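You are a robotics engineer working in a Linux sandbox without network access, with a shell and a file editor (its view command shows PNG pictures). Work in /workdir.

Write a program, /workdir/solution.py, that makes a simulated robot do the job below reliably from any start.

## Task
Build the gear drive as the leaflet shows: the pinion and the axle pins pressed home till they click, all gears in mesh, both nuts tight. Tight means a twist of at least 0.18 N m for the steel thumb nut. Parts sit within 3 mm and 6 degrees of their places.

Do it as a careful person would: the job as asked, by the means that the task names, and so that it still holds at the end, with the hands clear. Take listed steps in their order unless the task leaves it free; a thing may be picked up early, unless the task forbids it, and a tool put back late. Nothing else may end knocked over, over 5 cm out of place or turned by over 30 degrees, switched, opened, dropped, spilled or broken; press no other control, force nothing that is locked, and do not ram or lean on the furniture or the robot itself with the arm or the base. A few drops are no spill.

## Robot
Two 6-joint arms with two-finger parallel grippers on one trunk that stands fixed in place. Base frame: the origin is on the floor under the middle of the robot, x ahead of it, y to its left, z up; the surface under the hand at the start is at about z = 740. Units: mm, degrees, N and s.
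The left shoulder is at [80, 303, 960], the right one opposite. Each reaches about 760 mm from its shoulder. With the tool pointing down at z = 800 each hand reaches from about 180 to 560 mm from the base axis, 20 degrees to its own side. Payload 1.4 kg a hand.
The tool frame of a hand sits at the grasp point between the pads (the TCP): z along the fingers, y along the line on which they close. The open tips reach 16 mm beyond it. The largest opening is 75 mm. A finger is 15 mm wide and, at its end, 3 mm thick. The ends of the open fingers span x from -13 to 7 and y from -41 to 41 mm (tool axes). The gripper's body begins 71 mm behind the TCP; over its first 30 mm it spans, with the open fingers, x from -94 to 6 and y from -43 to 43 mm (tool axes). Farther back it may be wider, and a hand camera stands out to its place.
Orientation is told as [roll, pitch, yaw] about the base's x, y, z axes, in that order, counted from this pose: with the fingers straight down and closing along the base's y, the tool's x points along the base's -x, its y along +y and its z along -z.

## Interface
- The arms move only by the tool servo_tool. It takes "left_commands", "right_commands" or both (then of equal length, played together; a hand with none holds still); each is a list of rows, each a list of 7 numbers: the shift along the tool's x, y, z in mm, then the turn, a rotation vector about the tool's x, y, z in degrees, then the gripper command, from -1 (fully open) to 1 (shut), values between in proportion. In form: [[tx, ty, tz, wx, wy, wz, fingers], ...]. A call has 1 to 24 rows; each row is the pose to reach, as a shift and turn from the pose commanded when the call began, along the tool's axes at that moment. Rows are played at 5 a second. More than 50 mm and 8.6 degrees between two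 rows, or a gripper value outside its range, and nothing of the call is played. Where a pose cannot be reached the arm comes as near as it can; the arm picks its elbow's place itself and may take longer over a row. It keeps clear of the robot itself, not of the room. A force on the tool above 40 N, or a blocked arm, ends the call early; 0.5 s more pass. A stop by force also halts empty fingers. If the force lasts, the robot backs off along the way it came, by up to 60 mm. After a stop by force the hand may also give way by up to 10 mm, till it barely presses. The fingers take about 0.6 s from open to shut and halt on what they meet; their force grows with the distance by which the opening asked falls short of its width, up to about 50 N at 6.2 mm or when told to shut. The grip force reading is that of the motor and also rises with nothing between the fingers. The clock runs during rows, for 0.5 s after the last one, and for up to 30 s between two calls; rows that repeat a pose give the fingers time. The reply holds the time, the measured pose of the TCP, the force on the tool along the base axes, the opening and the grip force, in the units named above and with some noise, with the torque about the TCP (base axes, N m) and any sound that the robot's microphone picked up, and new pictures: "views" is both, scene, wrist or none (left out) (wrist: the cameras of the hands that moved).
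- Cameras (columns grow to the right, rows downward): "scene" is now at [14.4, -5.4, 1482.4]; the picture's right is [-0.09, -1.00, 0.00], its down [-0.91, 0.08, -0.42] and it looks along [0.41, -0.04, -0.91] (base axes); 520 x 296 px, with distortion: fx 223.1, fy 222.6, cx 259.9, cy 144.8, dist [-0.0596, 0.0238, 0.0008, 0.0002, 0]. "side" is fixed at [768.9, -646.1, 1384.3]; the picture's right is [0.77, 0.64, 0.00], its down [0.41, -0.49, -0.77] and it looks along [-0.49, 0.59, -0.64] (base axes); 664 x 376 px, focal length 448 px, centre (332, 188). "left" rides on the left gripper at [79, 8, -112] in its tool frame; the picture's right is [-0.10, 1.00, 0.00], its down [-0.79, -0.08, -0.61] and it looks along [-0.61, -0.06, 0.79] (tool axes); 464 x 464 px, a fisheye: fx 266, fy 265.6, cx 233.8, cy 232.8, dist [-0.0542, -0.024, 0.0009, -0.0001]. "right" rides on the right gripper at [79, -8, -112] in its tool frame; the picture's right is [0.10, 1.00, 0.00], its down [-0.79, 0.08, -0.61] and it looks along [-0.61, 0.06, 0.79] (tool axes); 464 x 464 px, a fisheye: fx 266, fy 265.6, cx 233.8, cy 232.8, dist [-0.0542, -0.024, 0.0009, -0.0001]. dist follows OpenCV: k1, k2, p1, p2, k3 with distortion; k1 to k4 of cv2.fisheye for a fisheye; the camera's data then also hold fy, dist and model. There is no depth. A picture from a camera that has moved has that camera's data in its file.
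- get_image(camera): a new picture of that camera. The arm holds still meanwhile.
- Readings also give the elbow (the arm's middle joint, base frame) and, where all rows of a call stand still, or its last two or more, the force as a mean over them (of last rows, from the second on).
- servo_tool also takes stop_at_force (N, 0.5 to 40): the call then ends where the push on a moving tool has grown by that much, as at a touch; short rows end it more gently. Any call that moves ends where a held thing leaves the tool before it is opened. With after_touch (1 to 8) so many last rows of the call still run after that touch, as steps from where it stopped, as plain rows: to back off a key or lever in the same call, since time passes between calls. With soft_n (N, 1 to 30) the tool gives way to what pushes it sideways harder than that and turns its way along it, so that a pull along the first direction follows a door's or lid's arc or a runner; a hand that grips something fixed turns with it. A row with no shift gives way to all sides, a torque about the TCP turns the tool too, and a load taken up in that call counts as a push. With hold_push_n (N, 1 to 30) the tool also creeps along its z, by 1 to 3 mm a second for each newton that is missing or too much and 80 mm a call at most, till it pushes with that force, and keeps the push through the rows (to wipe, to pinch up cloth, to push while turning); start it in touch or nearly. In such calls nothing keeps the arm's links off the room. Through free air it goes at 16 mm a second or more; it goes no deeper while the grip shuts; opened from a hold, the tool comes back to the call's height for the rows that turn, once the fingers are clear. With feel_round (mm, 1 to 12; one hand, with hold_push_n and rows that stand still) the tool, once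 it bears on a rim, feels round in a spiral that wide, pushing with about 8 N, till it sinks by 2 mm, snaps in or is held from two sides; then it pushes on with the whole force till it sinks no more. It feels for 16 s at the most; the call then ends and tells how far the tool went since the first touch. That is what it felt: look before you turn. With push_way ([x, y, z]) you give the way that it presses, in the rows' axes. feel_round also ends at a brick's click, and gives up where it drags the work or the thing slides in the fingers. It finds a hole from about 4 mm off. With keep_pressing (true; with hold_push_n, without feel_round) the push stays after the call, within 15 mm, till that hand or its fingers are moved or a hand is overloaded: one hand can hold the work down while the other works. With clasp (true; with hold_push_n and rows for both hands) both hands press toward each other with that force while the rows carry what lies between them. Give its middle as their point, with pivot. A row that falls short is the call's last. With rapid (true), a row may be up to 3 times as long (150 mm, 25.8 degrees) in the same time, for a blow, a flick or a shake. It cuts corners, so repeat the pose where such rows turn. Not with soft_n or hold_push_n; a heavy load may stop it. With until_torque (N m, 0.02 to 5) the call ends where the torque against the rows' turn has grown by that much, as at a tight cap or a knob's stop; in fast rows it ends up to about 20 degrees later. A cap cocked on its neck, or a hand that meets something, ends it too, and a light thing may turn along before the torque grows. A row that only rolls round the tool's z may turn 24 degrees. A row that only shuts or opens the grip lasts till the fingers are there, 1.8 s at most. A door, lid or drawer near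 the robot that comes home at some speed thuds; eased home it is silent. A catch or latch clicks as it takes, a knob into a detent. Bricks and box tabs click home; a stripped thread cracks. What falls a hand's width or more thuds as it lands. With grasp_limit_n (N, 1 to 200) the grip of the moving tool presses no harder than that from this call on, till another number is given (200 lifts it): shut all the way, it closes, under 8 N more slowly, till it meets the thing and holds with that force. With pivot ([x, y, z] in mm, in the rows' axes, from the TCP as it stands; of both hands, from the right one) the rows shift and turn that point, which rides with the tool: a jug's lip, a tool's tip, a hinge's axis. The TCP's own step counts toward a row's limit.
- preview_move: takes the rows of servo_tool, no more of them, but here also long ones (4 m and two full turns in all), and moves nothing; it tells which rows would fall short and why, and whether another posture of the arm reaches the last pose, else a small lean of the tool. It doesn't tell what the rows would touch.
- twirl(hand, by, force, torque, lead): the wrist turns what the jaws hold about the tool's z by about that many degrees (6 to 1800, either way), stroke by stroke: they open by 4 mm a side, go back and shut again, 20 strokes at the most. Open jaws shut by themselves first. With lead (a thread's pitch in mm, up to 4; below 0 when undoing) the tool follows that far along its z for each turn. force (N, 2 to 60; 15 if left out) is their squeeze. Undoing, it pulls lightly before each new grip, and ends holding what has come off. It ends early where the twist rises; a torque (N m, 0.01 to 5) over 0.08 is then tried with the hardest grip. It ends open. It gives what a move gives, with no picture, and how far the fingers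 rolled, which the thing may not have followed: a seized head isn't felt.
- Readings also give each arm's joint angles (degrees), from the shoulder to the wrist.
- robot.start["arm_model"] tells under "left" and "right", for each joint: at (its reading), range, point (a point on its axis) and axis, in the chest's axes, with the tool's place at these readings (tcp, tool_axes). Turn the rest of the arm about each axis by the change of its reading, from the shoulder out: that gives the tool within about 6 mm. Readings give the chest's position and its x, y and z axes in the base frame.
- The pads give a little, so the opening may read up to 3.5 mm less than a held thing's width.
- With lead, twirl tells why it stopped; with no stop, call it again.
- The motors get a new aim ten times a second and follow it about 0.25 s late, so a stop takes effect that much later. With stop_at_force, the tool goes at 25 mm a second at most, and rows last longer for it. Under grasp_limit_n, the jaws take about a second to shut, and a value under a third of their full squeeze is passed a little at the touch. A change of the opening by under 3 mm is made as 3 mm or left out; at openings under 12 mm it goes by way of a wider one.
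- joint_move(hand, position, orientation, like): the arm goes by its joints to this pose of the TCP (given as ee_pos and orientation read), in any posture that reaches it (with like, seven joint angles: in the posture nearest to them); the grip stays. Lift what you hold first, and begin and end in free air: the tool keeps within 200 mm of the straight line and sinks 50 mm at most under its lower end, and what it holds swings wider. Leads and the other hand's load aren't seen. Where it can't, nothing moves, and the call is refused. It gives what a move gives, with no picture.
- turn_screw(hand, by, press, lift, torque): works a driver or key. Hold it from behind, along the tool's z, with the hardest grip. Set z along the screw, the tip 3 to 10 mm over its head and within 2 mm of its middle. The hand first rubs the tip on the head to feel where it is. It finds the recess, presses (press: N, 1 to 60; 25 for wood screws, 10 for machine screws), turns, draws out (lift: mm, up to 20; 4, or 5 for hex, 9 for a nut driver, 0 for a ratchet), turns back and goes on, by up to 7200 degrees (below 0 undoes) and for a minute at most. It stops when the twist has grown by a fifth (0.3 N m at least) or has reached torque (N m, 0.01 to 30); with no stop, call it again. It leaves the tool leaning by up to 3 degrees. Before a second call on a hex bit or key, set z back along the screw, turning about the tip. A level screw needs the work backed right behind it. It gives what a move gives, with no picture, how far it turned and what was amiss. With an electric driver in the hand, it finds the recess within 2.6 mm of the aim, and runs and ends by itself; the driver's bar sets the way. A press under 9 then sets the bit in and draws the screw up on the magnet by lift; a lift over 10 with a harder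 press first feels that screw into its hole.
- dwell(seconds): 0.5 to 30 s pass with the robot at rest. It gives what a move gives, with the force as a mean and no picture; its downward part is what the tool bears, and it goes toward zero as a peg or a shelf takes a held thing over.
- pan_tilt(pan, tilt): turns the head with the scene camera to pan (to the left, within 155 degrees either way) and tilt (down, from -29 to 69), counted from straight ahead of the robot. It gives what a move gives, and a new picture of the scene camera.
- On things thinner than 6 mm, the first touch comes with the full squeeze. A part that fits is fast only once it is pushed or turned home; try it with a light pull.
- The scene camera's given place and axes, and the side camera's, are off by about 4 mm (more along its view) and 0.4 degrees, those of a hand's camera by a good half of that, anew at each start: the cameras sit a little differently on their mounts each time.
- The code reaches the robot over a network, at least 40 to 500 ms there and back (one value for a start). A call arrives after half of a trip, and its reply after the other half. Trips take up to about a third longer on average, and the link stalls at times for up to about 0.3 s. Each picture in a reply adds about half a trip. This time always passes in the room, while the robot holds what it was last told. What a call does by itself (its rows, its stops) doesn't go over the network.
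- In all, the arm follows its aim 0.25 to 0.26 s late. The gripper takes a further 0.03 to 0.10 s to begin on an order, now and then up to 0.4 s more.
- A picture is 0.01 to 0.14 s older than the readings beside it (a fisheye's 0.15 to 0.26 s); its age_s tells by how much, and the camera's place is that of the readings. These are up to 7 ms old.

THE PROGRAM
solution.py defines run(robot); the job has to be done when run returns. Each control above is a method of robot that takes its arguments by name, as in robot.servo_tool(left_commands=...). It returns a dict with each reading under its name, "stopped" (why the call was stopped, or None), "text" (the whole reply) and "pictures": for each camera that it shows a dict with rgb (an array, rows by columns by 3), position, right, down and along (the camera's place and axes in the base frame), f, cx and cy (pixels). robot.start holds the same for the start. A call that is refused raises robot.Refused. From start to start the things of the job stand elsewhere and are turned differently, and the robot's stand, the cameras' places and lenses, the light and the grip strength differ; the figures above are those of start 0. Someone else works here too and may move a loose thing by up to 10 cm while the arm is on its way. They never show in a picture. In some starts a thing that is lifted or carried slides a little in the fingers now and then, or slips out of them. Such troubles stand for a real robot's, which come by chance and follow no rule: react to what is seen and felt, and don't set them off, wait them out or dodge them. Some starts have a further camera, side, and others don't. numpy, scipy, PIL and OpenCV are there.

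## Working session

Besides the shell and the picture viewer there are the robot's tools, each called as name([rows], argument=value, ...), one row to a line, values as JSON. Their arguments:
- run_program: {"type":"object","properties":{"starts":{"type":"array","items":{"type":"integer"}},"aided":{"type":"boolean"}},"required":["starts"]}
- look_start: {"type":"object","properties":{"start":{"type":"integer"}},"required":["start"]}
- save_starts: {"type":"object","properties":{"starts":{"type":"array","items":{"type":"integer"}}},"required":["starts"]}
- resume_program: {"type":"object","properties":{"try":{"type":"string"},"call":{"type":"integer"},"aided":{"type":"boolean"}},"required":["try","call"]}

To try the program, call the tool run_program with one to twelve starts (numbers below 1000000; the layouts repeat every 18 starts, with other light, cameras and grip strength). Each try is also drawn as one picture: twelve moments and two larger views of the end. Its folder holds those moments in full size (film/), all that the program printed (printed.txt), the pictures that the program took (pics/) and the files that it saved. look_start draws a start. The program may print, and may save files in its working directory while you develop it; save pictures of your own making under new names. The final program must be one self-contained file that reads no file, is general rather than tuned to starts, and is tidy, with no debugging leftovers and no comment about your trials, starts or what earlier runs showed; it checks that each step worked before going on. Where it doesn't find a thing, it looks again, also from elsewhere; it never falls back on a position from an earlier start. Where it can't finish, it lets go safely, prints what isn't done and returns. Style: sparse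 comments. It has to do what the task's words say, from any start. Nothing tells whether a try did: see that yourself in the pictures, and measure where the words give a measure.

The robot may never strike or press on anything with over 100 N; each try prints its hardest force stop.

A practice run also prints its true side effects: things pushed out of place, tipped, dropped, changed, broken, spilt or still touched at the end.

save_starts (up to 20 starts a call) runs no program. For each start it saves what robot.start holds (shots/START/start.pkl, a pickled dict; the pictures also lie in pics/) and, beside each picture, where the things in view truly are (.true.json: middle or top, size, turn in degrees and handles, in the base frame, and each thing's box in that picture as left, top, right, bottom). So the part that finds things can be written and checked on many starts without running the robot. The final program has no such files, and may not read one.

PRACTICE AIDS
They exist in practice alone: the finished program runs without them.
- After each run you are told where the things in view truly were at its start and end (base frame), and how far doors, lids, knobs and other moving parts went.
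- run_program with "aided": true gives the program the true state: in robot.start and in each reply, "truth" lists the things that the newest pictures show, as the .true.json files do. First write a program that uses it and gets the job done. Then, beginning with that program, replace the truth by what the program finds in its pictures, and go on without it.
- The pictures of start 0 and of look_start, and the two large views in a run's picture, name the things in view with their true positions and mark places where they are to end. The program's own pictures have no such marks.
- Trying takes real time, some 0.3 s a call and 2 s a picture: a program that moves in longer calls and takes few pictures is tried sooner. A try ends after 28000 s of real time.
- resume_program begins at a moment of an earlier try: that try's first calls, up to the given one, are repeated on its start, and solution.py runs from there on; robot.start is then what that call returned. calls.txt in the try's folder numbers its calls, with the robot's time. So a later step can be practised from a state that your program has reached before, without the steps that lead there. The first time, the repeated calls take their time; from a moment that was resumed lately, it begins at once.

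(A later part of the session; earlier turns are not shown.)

View /workdir/v/a.png

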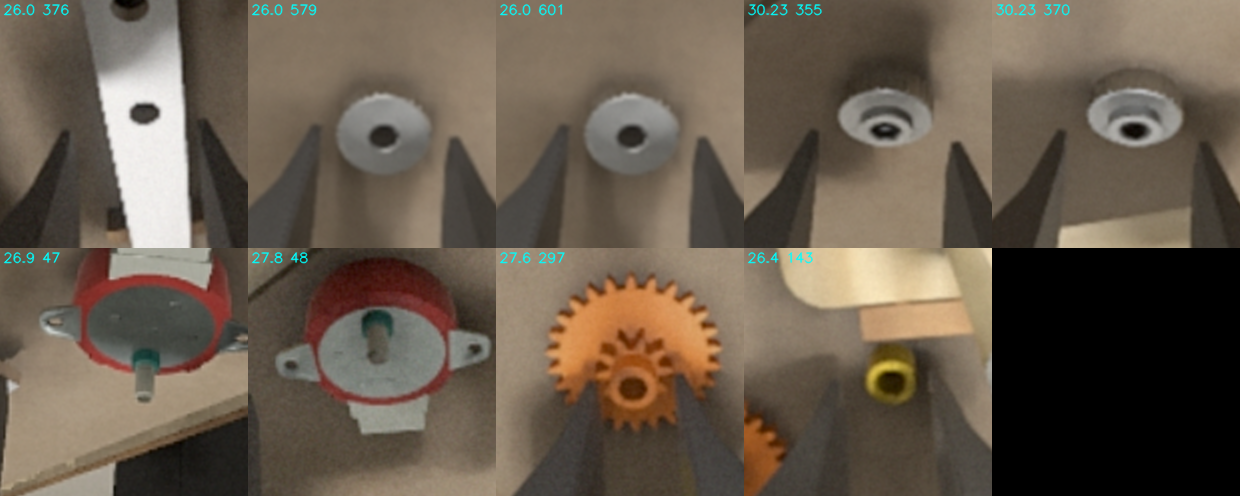

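```bash
cd /workdir; wc -l src/*.py; cat dev/build.sh; cat src/a_geometry.py src/b_edges.py src/c_view.py src/d_shapes.py
```

```text
  124 src/a_geometry.py
   80 src/b_edges.py
  210 src/c_view.py
  218 src/d_shapes.py
  129 src/e_chain.py
  198 src/f_arm.py
   55 src/g_room.py
  193 src/h_find.py
  220 src/i_bench.py
  341 src/j_work.py
  266 src/k_job.py
   17 src/l_run.py
 2051 total
#!/bin/bash
cd /workdir; cat src/[a-z]_*.py > solution.py; for f in "$@"; do cat dev/$f.py >> solution.py; done; python3 -c "import ast;ast.parse(open('solution.py').read())"
"""Builds the gear drive of the leaflet.

All places are in the frame of the base plate: x along it toward the red dot,
y away from the robot, z up from the mat. Lengths are in mm, joints in degrees.
"""
from contextlib import suppress
from copy import copy
from dataclasses import dataclass, replace
from functools import cache, cached_property, partial

import cv2
import numpy as np
from scipy.optimize import differential_evolution
from scipy.spatial.transform import Rotation

UP = np.array([0.0, 0.0, 1.0])
FINGERS_DOWN = np.diag([-1.0, 1.0, -1.0, 1.0])
PAD = np.array([0.0, 0.0, 9.0])
PLINTH = np.array([(-80, -410, 786), (162, 410, 857.0)])


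class Trouble(Exception):
    """A step did not work."""


# ---------------------------------------------------------------- geometry

def frame(at=(0, 0, 0), turn=(0, 0, 0)):
    """Poses from places and rotation vectors in degrees, one or many."""
    at, turn = np.broadcast_arrays(np.array(at, float), np.array(turn, float))
    pose = np.tile(np.eye(4), at.shape[:-1] + (1, 1))
    turns = Rotation.from_rotvec(np.radians(turn).reshape(-1, 3)).as_matrix()
    pose[..., :3, :3] = turns.reshape(at.shape + (3,))
    pose[..., :3, 3] = at
    return pose


def twist(six):
    six = np.asarray(six, float)
    return frame(six[..., :3], six[..., 3:6])


def untwist(pose):
    turn = Rotation.from_matrix(pose[..., :3, :3].reshape(-1, 3, 3)).as_rotvec(degrees=True)
    return np.concatenate([pose[..., :3, 3], turn.reshape(pose.shape[:-2] + (3,))], -1)


def spin(degrees):
    return frame(turn=np.multiply.outer(degrees, UP))


def inverse(pose):
    return np.linalg.inv(pose)


def moved(pose, points):
    points = np.asarray(points, float)
    if pose.ndim == 2:
        return points @ pose[:3, :3].T + pose[:3, 3]
    return points @ pose[..., :3, :3].swapaxes(-1, -2) + pose[..., None, :3, 3]


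def norm(vectors):
    return np.linalg.norm(vectors, axis=-1)


def unit(vectors):
    vectors = np.asarray(vectors, float)
    return vectors / (norm(vectors)[..., None] + 1e-12)


def radial(degrees):
    angle = np.radians(degrees)
    return np.stack([np.cos(angle), np.sin(angle), 0 * angle], -1)


def heading(pose):
    return np.degrees(np.arctan2(pose[..., 1, 0], pose[..., 0, 0]))


def lean(pose):
    return np.degrees(np.arccos(np.clip(pose[..., 2, 2], -1, 1)))


def wrapped(degrees, period=360):
    return (degrees + period / 2) % period - period / 2


def hand_pose(at, yaw, tilt):
    """The hand with its camera behind it, looking toward yaw, and its fingers swung ahead by tilt."""
    return frame(at) @ spin(yaw) @ frame(turn=np.multiply.outer(tilt, (0, -1, 0))) @ FINGERS_DOWN


def hand_yaw(pose):
    return np.degrees(np.arctan2(-pose[..., 0, 1], pose[..., 1, 1]))


def raised(pose, height):
    return frame(np.multiply.outer(height, UP)) @ pose


def grid(*axes):
    return np.stack(np.meshgrid(*axes, indexing='ij'), -1).reshape(-1, len(axes)).astype(float)


def blocked(points, eye, cylinders):
    """Which points are hidden from the eye by upright cylinders (x, y, radius, foot, top)."""
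    if not len(cylinders):
        return np.zeros(len(points), bool)
    x, y, radius, foot, top = np.asarray(cylinders, float).T
    ray = eye - points
    rise = np.where(abs(ray[:, 2:]) < 1e-6, 1e-6, ray[:, 2:])
    a, b = (foot + 0.1 - points[:, 2:]) / rise, (top - 0.1 - points[:, 2:]) / rise
    enter, leave = np.maximum(np.minimum(a, b), 0), np.minimum(np.maximum(a, b), 1)
    off, way = points[:, None, :2] - np.c_[x, y], ray[:, None, :2]
    nearest = np.clip(-(off * way).sum(2) / ((way * way).sum(2) + 1e-9), enter, leave)
    return ((leave > enter) & (norm(off + nearest[..., None] * way) < radius - 0.1)).any(1)


def behind_plinth(points, eye):
    """Which points of the robot's frame are hidden from the eye by the slab that carries the arms."""
    ends = (PLINTH[:, None] + (7, 0, 0) - eye) / (points - eye + 1e-9)
    enter, leave = ends.min(0).max(-1), ends.max(0).min(-1)
    return (enter < leave) & (enter < 1) & (leave > 0)


# ---------------------------------------------------------------- edge models
# An edge point is a row of 12: place, tangent, outward way, and the colour step
# from outside to inside (zero where any step will do).

ANY = (0, 0, 0)
LIGHT = (0.45, 0.45, 0.45)
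DARK = (-0.45, -0.45, -0.45)
PALE = (0, 1, 0)
GREY = (-1.3, -0.3, 1.8)
RED = (0.6, -0.9, 0)
YELLOW = (0.2, 0.6, -1)
ORANGE = (0.9, -0.3, -0.8)
BLUE = (-0.8, 0, 0.8)
WOOD = (1.2, 0, -0.8)
TEAL = (-1.2, 0.4, 0.4)


def edge_rows(places, tangents, outward, step):
    places = np.asarray(places, float)
    return np.hstack([np.broadcast_to(np.asarray(a, float), places.shape)
                      for a in (places, tangents, outward, step)])


def arc(centre, radius, step=ANY, first=0, last=360, gap=1.2):
    count = max(5, int(radius * np.radians(last - first) / gap))
    out = radial(first + (np.arange(count) + 0.5) * (last - first) / count)
    return edge_rows(np.array(centre) + radius * out, np.cross(UP, out), out, step)


def line(a, b, outward, step=ANY, gap=2.0):
    a, b = np.array(a, float), np.array(b, float)
    count = max(1, int(norm(b - a) / gap))
    return edge_rows(a + np.outer((np.arange(count) + 0.5) / count, b - a), unit(b - a), outward, step)


def outline(corners, height, step=ANY, gap=2.0):
    """The edges along corners that run counterclockwise."""
    corners = np.c_[corners, np.full(len(corners), height)]
    ways = np.diff(corners, axis=0)
    counts = np.maximum(norm(ways) // gap, 1).astype(int)
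    side = np.repeat(np.arange(len(ways)), counts)
    shares = (np.arange(len(side)) - (np.cumsum(counts) - counts)[side] + 0.5) / counts[side]
    tangents = unit(ways)[side]
    return edge_rows(corners[side] + shares[:, None] * ways[side], tangents, np.cross(tangents, UP), step)


def facing(edges, eye):
    return ((eye - edges[:, :3]) * edges[:, 6:9]).sum(1) > 0


def top_rim(edges, eye, crease=LIGHT):
    """A top's outline: where its wall shows, it is only a crease."""
    edges[facing(edges, eye), 9:] = crease
    return edges


def flanks(centre, radius, foot, top, eye, step):
    way = eye[:2] - centre
    half = np.degrees(np.arccos(min(1, radius / norm(way))))
    middle = np.degrees(np.arctan2(way[1], way[0]))
    return np.vstack([line(np.r_[centre, foot] + radius * out, np.r_[centre, top] + radius * out, out, step, 1.2)
                      for out in radial(middle + np.array([-half, half]))])


def drum(centre, radius, foot, top, eye, step, crease=LIGHT):
    low = arc((*centre, foot), radius, step)
    return np.vstack([top_rim(arc((*centre, top), radius, step), eye, crease), low[facing(low, eye)],
                      flanks(centre, radius, foot, top, eye, step)])


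def cog(teeth, radius, foot, top, eye, step):
    """A toothed wheel; ten teeth have a tooth on the x axis, more have a gap there."""
    profile = [(radius - 3.6, -2.0, 0), (radius, -0.6, 0), (radius, 0.6, 0), (radius - 3.6, 2.0, 0)]
    corners = moved(spin((np.arange(teeth + 1) + 0.5 * (teeth > 10)) * 360 / teeth), profile).reshape(-1, 3)
    rim = outline(corners[:4 * teeth + 1, :2], top, step)
    low = rim - np.r_[(top - foot) * UP, np.zeros(9)]
    toward = (unit(low[:, :2]) * unit(eye[:2] - low[:, :2])).sum(1) > 0.5
    return np.vstack([top_rim(rim, eye), low[toward & facing(low, eye) & (norm(low[:, :2]) > radius - 1)]])


# ---------------------------------------------------------------- pictures

MAT_COLOUR = np.array([140, 121, 98], np.float32)


def finger_thickness(depth):
    return np.interp(depth, (0, 27, 60, 76), (2.9, 7.9, 22.1, 31))


def finger_back(depth):
    return np.interp(depth, (0, 36, 47, 58, 66), (-7.2, -36.4, -47, -64, -92))


def finger_edges(opening):
    rows = []
    for s in (-1, 1):
        front = [(6.5, s * (opening / 2 + finger_thickness(d)), 16 - d) for d in (3, 27, 55)]
        back = [(-7.2 - 0.81 * d, s * (opening / 2 + 0.06 + 0.034 * d), 16 - d) for d in (4, 55)]
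        rows += [line(a, b, (0, s, 0), DARK) for a, b in zip(front, front[1:])]
        rows += [line(*back, (0, -s, 0), DARK, 3),
                 line((4, s * opening / 2, 16), (-5, s * opening / 2, 16), (0, -s, 0), DARK, 1.2),
                 line((6.5, s * (opening / 2 + 1), 16), (6.5, s * (opening / 2 + 2), 16), UP, DARK, 0.3)]
    return np.vstack(rows)


def in_gripper(points, opening, margin):
    x, y, z = np.moveaxis(points, -1, 0)
    depth = np.clip(16 - z, 0, 60)
    side = abs(y) - opening / 2
    finger = ((z < 16 + margin) & (x < 7 + margin) & (x > finger_back(depth) - margin)
              & (side > -margin) & (side < finger_thickness(depth) + margin))
    return finger | ((z < -58) & (x < 10) & (abs(y) < 60))


def sample(image, pixels):
    flat = pixels.reshape(-1, 2).astype(np.float32)
    padded = np.pad(flat, ((0, 1024 - len(flat) % 1024), (0, 0))).reshape(-1, 1024, 2)
    values = cv2.remap(image, padded, None, cv2.INTER_LINEAR, borderMode=cv2.BORDER_REPLICATE)
    return values.reshape(-1, *image.shape[2:])[:len(flat)].reshape(pixels.shape[:-1] + image.shape[2:])


class View:
    """A picture with its lens, its pose and what the hand hides in it."""

    def __init__(self, picture):
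        self.rgb = picture['rgb'].astype(np.float32)
        self.size = np.array(self.rgb.shape[1::-1])
        self.focal = np.array([picture['f'], picture.get('fy', picture['f'])])
        self.centre = np.array([picture['cx'], picture['cy']])
        self.fisheye = picture.get('model') == 'fisheye'
        self.dist = np.array(picture.get('dist', np.zeros(5)), float)
        axes = np.array([picture['right'], picture['down'], picture['along']], float).T
        self.pose = frame(picture['position'], Rotation.from_matrix(axes).as_rotvec(degrees=True))
        self.on_robot = self.pose
        self.mount = None
        self.opening = 75.0
        self.held = []
        self.blurs = {}

    @cached_property
    def clear(self):
        """A picture that is 1 wherever the hand hides nothing, for a fisheye."""
        bent = (grid(*(np.arange(1.5, size, 4) for size in self.size)) - self.centre) / self.focal
        angles = np.linspace(0, 1.2, 60)
        radii = (self.pixels(radial(90 - np.degrees(angles))[:, [0, 2, 1]]) - self.centre)[:, 0] / self.focal[0]
        angles = np.interp(norm(bent), radii, angles)[:, None]
        seen = self.shows(300 * np.hstack([np.sin(angles) * unit(bent), np.cos(angles)]), 3)
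        return cv2.resize(cv2.erode(np.float32(seen).reshape(self.size // 4).T, None), tuple(self.size))

    def pixels(self, points):
        """Pixels of points given in the camera's frame."""
        x, y, z = np.moveaxis(points, -1, 0)
        k = self.dist
        if self.fisheye:
            r = np.hypot(x, y) + 1e-9
            angle = np.minimum(np.arctan2(r, z), 1.3)
            s = angle * angle
            scale = angle * (1 + s * (k[0] + s * (k[1] + s * (k[2] + s * k[3])))) / r
            return np.stack([x * scale, y * scale], -1) * self.focal + self.centre
        x, y = x / np.maximum(z, 1e-3), y / np.maximum(z, 1e-3)
        s = np.minimum(x * x + y * y, 4)
        scale = 1 + s * (k[0] + s * (k[1] + s * k[4]))
        bent = [x * scale + 2 * k[2] * x * y + k[3] * (s + 2 * x * x),
                y * scale + 2 * k[3] * x * y + k[2] * (s + 2 * y * y)]
        return np.stack(bent, -1) * self.focal + self.centre

    def shows(self, points, margin=1.5):
        """Which points of the camera's frame are in the picture and not behind the robot."""
        pixels = self.pixels(points)
        seen = ((pixels > 4) & (pixels < self.size - 5)).all(-1) & (points[..., 2] > 0)
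        if self.fisheye:
            seen &= norm(pixels - self.centre) < 0.92 * self.focal[0]
        if self.mount is None:
            return seen
        near = points[seen]
        steps = np.minimum(np.arange(50, 190, 2.5), norm(near)[:, None] - 2)
        rays = moved(self.mount, unit(near)[:, None] * steps[..., None])
        free = ~in_gripper(rays, self.opening, margin).any(1)
        free &= ~behind_plinth(moved(self.on_robot, near), self.on_robot[:3, 3])
        for pose, cylinders in self.held:
            to_part = inverse(pose) @ self.mount
            free &= ~blocked(moved(to_part, near), to_part[:3, 3], cylinders)
        seen[seen] = free
        return seen

    def blurred(self, sigma):
        if sigma not in self.blurs:
            self.blurs[sigma] = cv2.GaussianBlur(self.rgb, (0, 0), sigma)
        return self.blurs[sigma]

    def likeness(self, tint):
        """How well each pixel has this tint; a third number lets dark pixels count as well."""
        logs = np.log((self.blurred(0.7) + 8) / (MAT_COLOUR + 8))
        tints = logs[..., ::2] - logs[..., 1:2]
        tints /= np.maximum(1, 2 * norm(tints))[..., None]
        like = np.exp(-4 * (norm(tints - tint[:2]) / norm(tint[:2])) ** 2)
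        if len(tint) > 2:
            like = np.maximum(0.7 * like * (logs[..., 1] < 0.2), np.clip((tint[2] - logs[..., 1]) / 0.4, 0, 1))
        return np.float32(like)

    def balance(self, mat_points):
        """Scales the colours so that the mat looks the same in every picture."""
        points = moved(inverse(self.pose), mat_points)
        colours = sample(self.blurred(1.0), self.pixels(points[self.shows(points, 5)])) + 1
        if len(colours) >= 20:
            green = colours[:, 1:2]
            self.rgb = self.rgb * (MAT_COLOUR / np.median(colours / green, 0) / np.median(green)).astype(np.float32)
            self.blurs = {}


def probe(view, pixels, normals, steps, reach, span):
    """How far along each normal the best colour step lies, and how strong it is."""
    pace = max(0.5, span / 2)
    half = int(round(span / pace))
    count = int(np.ceil(reach / pace)) + 1 + half
    offsets = np.arange(-count, count + 1) * pace
    places = pixels[:, None] + offsets[:, None] * normals[:, None]
    profile = sample(view.blurred(max(0.8, span / 2)), places)
    change = profile[:, :-2 * half] - profile[:, 2 * half:]
    offsets = offsets[half + 1:-half - 1]
    score = np.where(steps.any(1)[:, None], (change * steps[:, None]).sum(2), 0.7 * norm(change))
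    before, here, after = score[:, :-2], score[:, 1:-1], score[:, 2:]
    peaks = np.where((here >= before) & (here > after), np.maximum(here, 0), 0)
    best = np.argmax(np.sqrt(peaks) * np.exp(-0.5 * (offsets / reach) ** 2), 1)
    before, here, after = (a[np.arange(len(best)), best] for a in (before, peaks, after))
    between = np.clip(0.5 * (before - after) / np.minimum(before - 2 * here + after, -1e-6), -0.5, 0.5)
    return offsets[best] + pace * between, here


@dataclass
class Fit:
    values: np.ndarray
    cov: np.ndarray
    edges: np.ndarray
    support: np.ndarray

    @property
    def hits(self):
        return self.support > 0

    @property
    def share(self):
        return self.hits.sum() / max(len(self.hits), 12)

    @property
    def score(self):
        """How much speaks for the model's height: upright edges do not count."""
        return self.support @ (1 - abs(self.edges[:, 5]))


def fit(view, model, place, cov, start=None, reach=None, margin=1.5):
    """Moves a model till its edges lie on the picture's.

    place(values) is the model's pose in the camera's frame; the values are
    expected near zero with covariance cov. One more unknown, the width that
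    blur adds to every shape, is fitted along with them.
    """
    count = len(cov)
    values = np.r_[np.zeros(count) if start is None else start, 0.0]
    prior = np.diag(np.r_[np.zeros(count), 0.2 ** -2])
    prior[:count, :count] = np.linalg.inv(cov)
    nudges = np.vstack([np.zeros(count), 1e-3 * np.eye(count)])
    if reach is None:
        pose = place(values[:count])
        points = model(inverse(pose)[:3, 3], True)[:, :3]
        tried = view.pixels(moved(place(values[:count] + np.vstack([nudges[0], np.linalg.cholesky(cov).T])), points))
        reach = np.clip(2 * np.median(norm(norm(tried[1:] - tried[0]).T)), 3, 35)
    for reach in [*np.geomspace(reach, 2, 2 + int(2.2 * np.log(reach / 2))), 2]:
        pose = place(values[:count])
        edges = model(inverse(pose)[:3, 3], reach > 5)
        edges = edges[view.shows(moved(pose, edges[:, :3]), margin)]
        if len(edges) < 6:
            return Fit(np.zeros(count), cov, edges, np.zeros(len(edges)))
        pixels, along, out = (view.pixels(moved(pose, edges[:, :3] + 0.1 * way))
                              for way in (0, edges[:, 3:6], edges[:, 6:9]))
        normals = unit(along - pixels)[:, ::-1] * (-1, 1)
        normals *= np.where(((out - pixels) * normals).sum(1) < 0, -1, 1)[:, None]
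        shift, strength = probe(view, pixels, normals, edges[:, 9:], reach, np.clip(reach / 4, 1, 4))
        goal = (pixels * normals).sum(1) + shift
        trust = np.where(strength > 4, np.minimum(strength / 20, 1), 0)
        for scale in (0.7 * reach, 0.4 * reach, max(0.25 * reach, 0.5)):
            tried = (view.pixels(moved(place(values[:count] + nudges), edges[:, :3])) * normals).sum(2)
            miss = tried[0] + values[count] - goal
            slopes = np.c_[(tried[1:] - tried[0]).T / 1e-3, np.ones(len(miss))]
            weight = trust / (1 + (miss / scale) ** 2) ** 2 / (2 * scale) ** 2
            precision = slopes.T @ (slopes * weight[:, None]) + prior
            values = values - np.linalg.solve(precision, slopes.T @ (weight * miss) + prior @ values)
    return Fit(values[:count], np.linalg.inv(precision)[:count, :count], edges, trust * (abs(miss) < 0.8))


# ---------------------------------------------------------------- the things

DECK = 11.6
SOCKET_TOP = 25.5
SOCKETS = (-0.28, -36.88, -73.48)
RING = 50.25
RING_TOP = 19.7
SHAFT = -14.0
STUDS = (-114.05, 114.25)
STUD_TOP = 93.6
THREAD_TOP = 85.0
THREAD_PITCH = 1.25
MAT = grid(np.arange(-400, 401, 20), np.arange(-180, 191, 20), [0])
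MAT = MAT[(abs(MAT[:, 0]) > 150) | (abs(MAT[:, 1]) > 65)]

# Log of red and of blue over green, less that of the mat.
TINTS = {LIGHT: (-0.125, 0.17), GREY: (-0.125, 0.17), DARK: (-0.11, 0.15, -0.4), RED: (0.42, 0.12),
         YELLOW: (0, -0.5), ORANGE: (0.32, -0.36), BLUE: (-0.31, 0.39), WOOD: (0.11, -0.17)}


@dataclass
class Grip:
    """Where a part is held: the fingertips stay above floor and first open by spare beyond its width.

    The pads' middle lies along the part's x axis by ahead, and past the part, as the camera looks, by beyond.
    """
    width: float
    floor: float
    spare: float = 10
    yaws: tuple = tuple(range(0, 360, 15))
    cost: float = 0
    ahead: float = 0
    beyond: float = 0

    def hand(self, yaw, tilt):
        angle = np.radians(tilt)
        height = self.floor + 7 * (abs(np.cos(angle)) + abs(np.sin(angle)))
        middle = np.multiply.outer(height, UP) + (self.ahead, 0, 0) + self.beyond * radial(yaw)
        return hand_pose(middle, yaw, tilt) @ frame(-PAD)


class Shape:
    """What all things have: rest is the height at which they wait, feet the points that meet their mates."""
    keyed, teeth, rest = False, 0, 0
    feet = [(0, 0, 0)]

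    @property
    def colours(self):
        return [self.step]


class Plate(Shape):
    name = 'base plate'
    cylinders = ([(x, 0, 8.8, DECK, SOCKET_TOP) for x in SOCKETS] + [(x, 0, 4, DECK, STUD_TOP) for x in STUDS])
    fittings = ([(RING, 0, 31, DECK, RING_TOP)] + [(x, y, 8, 0, DECK) for x in range(-78, 79, 12) for y in (-51, 51)]
                + [(x, y, 9, 0, DECK) for x in (-139, 139) for y in range(-24, 25, 12)])

    def edges(self, eye, coarse):
        rows = [arc((114.3, -28, DECK), 4.6, RED)]
        for s in (-1, 1):
            rows += [line((-118, 44.87 * s, DECK), (118, 44.87 * s, DECK), (0, s, 0), PALE, 3),
                     line((130 * s, -33, DECK), (130 * s, 33, DECK), (s, 0, 0), PALE, 3)]
        for k, corner in enumerate([(118, 33), (-118, 33), (-118, -33), (118, -33)]):
            rows.append(arc((*corner, DECK), 12, PALE, 90 * k, 90 * k + 90, 2.5))
        rims = [arc((x, 0, SOCKET_TOP - 0.1), 8.8, GREY, gap=1.5) for x in SOCKETS]
        rims += [arc((RING, 0, RING_TOP), radius, GREY, 52, 308, 2) for radius in (30.73, 25.3)]
        rims[-1][:, 6:9] *= -1
        rims = np.vstack(rims)
        if coarse:
            rows.append(rims[~facing(rims, eye)])
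        else:
            rows += [top_rim(rims, eye)] + [arc((x, 0, SOCKET_TOP - 0.1), 4.25, DARK, gap=1.5) for x in SOCKETS]
        edges = np.vstack(rows)
        return edges[~blocked(edges[:, :3], eye, self.cylinders)]


class Round(Shape):
    """A part that stands on its axis, as levels of (radius, foot, top, teeth).

    Its badge is a ring (inner radius, outer radius, heights) that shows its colour from above.
    """
    turns = np.arange(-90, 90, 0.5)

    def __init__(self, name, step, bore, levels, badge, *grips):
        self.name, self.step, self.bore, self.levels, self.badge = name, step, bore, levels, badge
        self.grips = [*grips, *(replace(grip, beyond=3.5, cost=grip.cost + 20) for grip in grips)]
        self.height = levels[-1][2]
        self.teeth = levels[0][3]
        self.cylinders = [(0, 0, radius, foot, top) for radius, foot, top, _ in levels]
        self.solid = [(0, 0, radius - 3.7 * (teeth > 0), foot, top) for radius, foot, top, teeth in levels]

    def edges(self, eye, coarse):
        rows, crease = [], ANY if norm(eye) < 180 and self is not PINION else LIGHT
        for radius, foot, top, teeth in self.levels:
            if teeth == 10 and (coarse or norm(eye) > 220 if foot else coarse and norm(eye) < 180):
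                continue
            if teeth and not coarse:
                rows.append(cog(teeth, radius, foot, top, eye, LIGHT if foot else self.step))
            else:
                rows.append(drum((0, 0), radius - 1.8 * (teeth > 0), foot, top, eye, self.step, crease))
        if self.bore:
            rows.append(arc((0, 0, self.height), self.bore, DARK, gap=0.8))
        edges = np.vstack(rows)
        edges = edges[~blocked(edges[:, :3], eye, self.solid)]
        if self is SLEEVE and not coarse:
            edges[(edges[:, 2] == self.height) & (edges[:, 5] == 0), 9:] = ANY
        before_itself = blocked(edges[:, :3], 2 * edges[:, :3] - eye, self.solid)
        edges[before_itself & (edges[:, 9:] == self.step).all(1), 9:] = ANY
        return edges[edges[:, 9:].any(1)] if coarse else edges

    def marks(self):
        """Points that tell its turn, each with the colour by which it stands out."""
        rows = [np.zeros((0, 6))]
        for radius, foot, top, teeth in self.levels:
            for k in range(2 * teeth):
                colour = LIGHT if foot else np.add(LIGHT, self.step) / 2
                sign = (-1) ** (k + (teeth > 10))
                rows.append(np.r_[(radius - 1.6) * radial(k * 180 / teeth) + top * UP, sign * np.array(colour)])
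        return np.vstack(rows)


class Nut(Round):
    """Its wall mirrors the room, so only its top shows."""

    def edges(self, eye, coarse):
        return np.vstack([arc((0, 0, self.height), self.levels[-1][0], GREY if coarse else ANY),
                          arc((0, 0, self.height), self.bore, ANY, gap=0.8)])


class Pin(Round):
    """A polished pin with a chamfered top, with or without the wooden holder in which it stands."""

    def edges(self, eye, coarse):
        radius, foot, top, _ = self.levels[-1]
        rows = [arc((0, 0, top), 2.85, GREY if coarse else ANY, gap=0.5)]
        if foot:
            holder = drum((0, 0), self.levels[0][0], 0, foot, eye, WOOD)
            rows += [holder[facing(holder, eye) <= (holder[:, 2] == foot)], arc((0, 0, foot), 4.3, -np.array(WOOD))]
        elif not coarse:
            rows.append(flanks((0, 0), radius, 2, top - 2, eye, ANY)[::2])
        edges = np.vstack(rows)
        return edges[(edges[:, 2] == top) | ~blocked(edges[:, :3], eye, self.solid)]


class Motor(Shape):
    """Its x axis points to the terminal block."""
    name, step, keyed, height, badge = 'motor', RED, True, 36, (19, 25, 20.3)
    turns, colours = np.arange(0, 360, 3), [RED, LIGHT]
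    grips = [Grip(67.2, 4, 7.8, (0, 180)), Grip(5.7, 25, cost=60, ahead=SHAFT)]
    cylinders = [(0, 0, 24.5, 0, 20.3), (SHAFT, 0, 2.85, 20, 36), (0, 27.5, 6, 19.6, 20.5), (0, -27.5, 6, 19.6, 20.5)]
    cylinders += [(x, y, radius, 4, top) for x, radius, top in ((26, 7, 19.8), (34, 6.5, 19.2), (43, 4.5, 13))
                  for y in (-6, 6)]

    def edges(self, eye, coarse):
        rim = drum((0, 0), 24.57, 3, 20.3, eye, RED)
        side = abs(np.degrees(np.arctan2(rim[:, 1], rim[:, 0])))
        rows = [rim[(side > 36) & (abs(side - 90) > 22) & (rim[:, 2] > 3)], arc((0, 0, 20.7), 19.57, -np.array(RED)),
                line((40, -11.9, 19.26), (40, 11.9, 19.26), (1, 0, 0), LIGHT, 1.2)]
        for s in (-1, 1):
            rows += [line((24, 13.52 * s, 19.9), (30, 13.52 * s, 19.9), (0, s, 0), LIGHT, 1.2),
                     line((31, 11.9 * s, 19.26), (40, 11.9 * s, 19.26), (0, s, 0), LIGHT, 1.2),
                     outline(s * np.array([(8, 24), (4.3, 33.6), (-4.3, 33.6), (-8, 24)]), 20.6, ANY, 1.5)]
        if not coarse:
            rows += [arc((SHAFT, 0, 36), 2.85, LIGHT), arc((SHAFT, 0, 22.4), 5.27, TEAL)]
        edges = np.vstack(rows)
        return edges[~blocked(edges[:, :3], eye, self.cylinders[:2])]

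    def marks(self):
        block = [(x, y, 19.5, *np.add(LIGHT, GREY)) for x in (28, 33, 38) for y in (-8, 0, 8)]
        return np.array(block + [(SHAFT + x, y, 22.4, *TEAL) for x, y, _ in 4 * radial(np.arange(0, 360, 45))])


class Bar(Shape):
    """Its x axis points to the red dot."""
    name, step, keyed, height = 'bridge bar', GREY, True, 6
    turns = np.array([0, 180])
    feet = [(x, 0, 0) for x in STUDS]
    cylinders = [(x, 0, 11.3, 0, 6) for x in np.linspace(-117, 117, 24)]

    def __init__(self, rest):
        self.rest, self.grips = rest, [Grip(22.4, max(-8, 2.2 - rest), 12, (0, 180))]

    def edges(self, eye, coarse):
        corners = [(128.3, -11.25), (128.3, 11.25), (-128.3, 11.25), (-128.3, -11.25), (128.3, -11.25)]
        rows = [outline(corners, 6, GREY if coarse else ANY, 2.5), arc((92.2, 0, 6), 4.7, RED)]
        return np.vstack(rows + [arc((x, 0, 6), 4.27, ANY) for x in STUDS + SOCKETS])

    def marks(self):
        return np.array([(92.2 + x, y, 6, *RED) for x, y, _ in 2.5 * radial(np.arange(0, 360, 45))])


class Rests(Shape):
    """The two blocks on which the bar waits, in the bar's frame."""
    name, height = 'rests', 0
    cylinders = [(x, y, 5.5, -12.2, 0) for x in (-70, 70) for y in range(-16, 17, 8)]


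MOTOR = Motor()
BAR = Bar(12.2)
RESTS = Rests()
PINION = Round('pinion', LIGHT, 0, [(11.5, 0, 10.8, 10), (6.9, 10.8, 19, 0)], (0, 9, 14), Grip(13.8, 11.8, 7))
PIN = Pin('axle pin', GREY, 0, [(4, 0, 69, 0)], (0, 3, 69), Grip(8, 46))
STOOD_PIN = Pin('axle pin', WOOD, 0, [(11.17, 0, 13, 0), (4, 13, 69, 0)], (5, 11, 13), Grip(8, 46))
HOLDER = Round('pin holder', WOOD, 4.3, [(11.17, 0, 13, 0)], (5, 11, 13))
SPACERS = [Round(f'{colour} spacer', step, 4.27, [(6.95, 0, height, 0)], (0, 7, height - 3),
                 Grip(13.9, max(2.4, height - 18)), Grip(13.9, height - 7, 7, cost=15))
           for colour, step, height in (('yellow', YELLOW, 12), ('orange', ORANGE, 20), ('blue', BLUE, 28))]
GEARS = [Round(f'{colour} gear', step, 4, [(27.4, 0, 5.8, 26), (11.2, 5.8, 15, 10), (6.9, 15, height, 0)],
               (8, 26, 6), Grip(13.8, floor, 7))
         for colour, step, height, floor in (('yellow', YELLOW, 32, 17.5), ('orange', ORANGE, 24, 15.8))]
GEARS.append(Round('blue gear', BLUE, 3.95, [(27.25, 0, 6, 26), (15.72, 15.3, 16, 0)], (8, 26, 6), Grip(31.4, 7.2)))
SLEEVE = Round('sleeve', DARK, 4.55, [(7.7, 0, 59, 0)], (0, 7.7, 3, 30, 57), Grip(15.4, 35), Grip(15.4, 14, cost=15))
NUT = Nut('thumb nut', GREY, 4.1, [(8, 0, 4.6, 0), (13.66, 4.6, 11.5, 0)], (5, 13.5, 12), Grip(27, 3))
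STAND = Round('wooden ring', WOOD, 0, [(17, 0, 13, 0)], (9, 15, 10))
PARTS = [MOTOR, BAR, *GEARS, *SPACERS, NUT, PINION, STOOD_PIN, SLEEVE, PIN, Bar(0)]
KIT = {shape.name: 1 for shape in PARTS} | {NUT.name: 2, PIN.name: 3, SLEEVE.name: 2}
```

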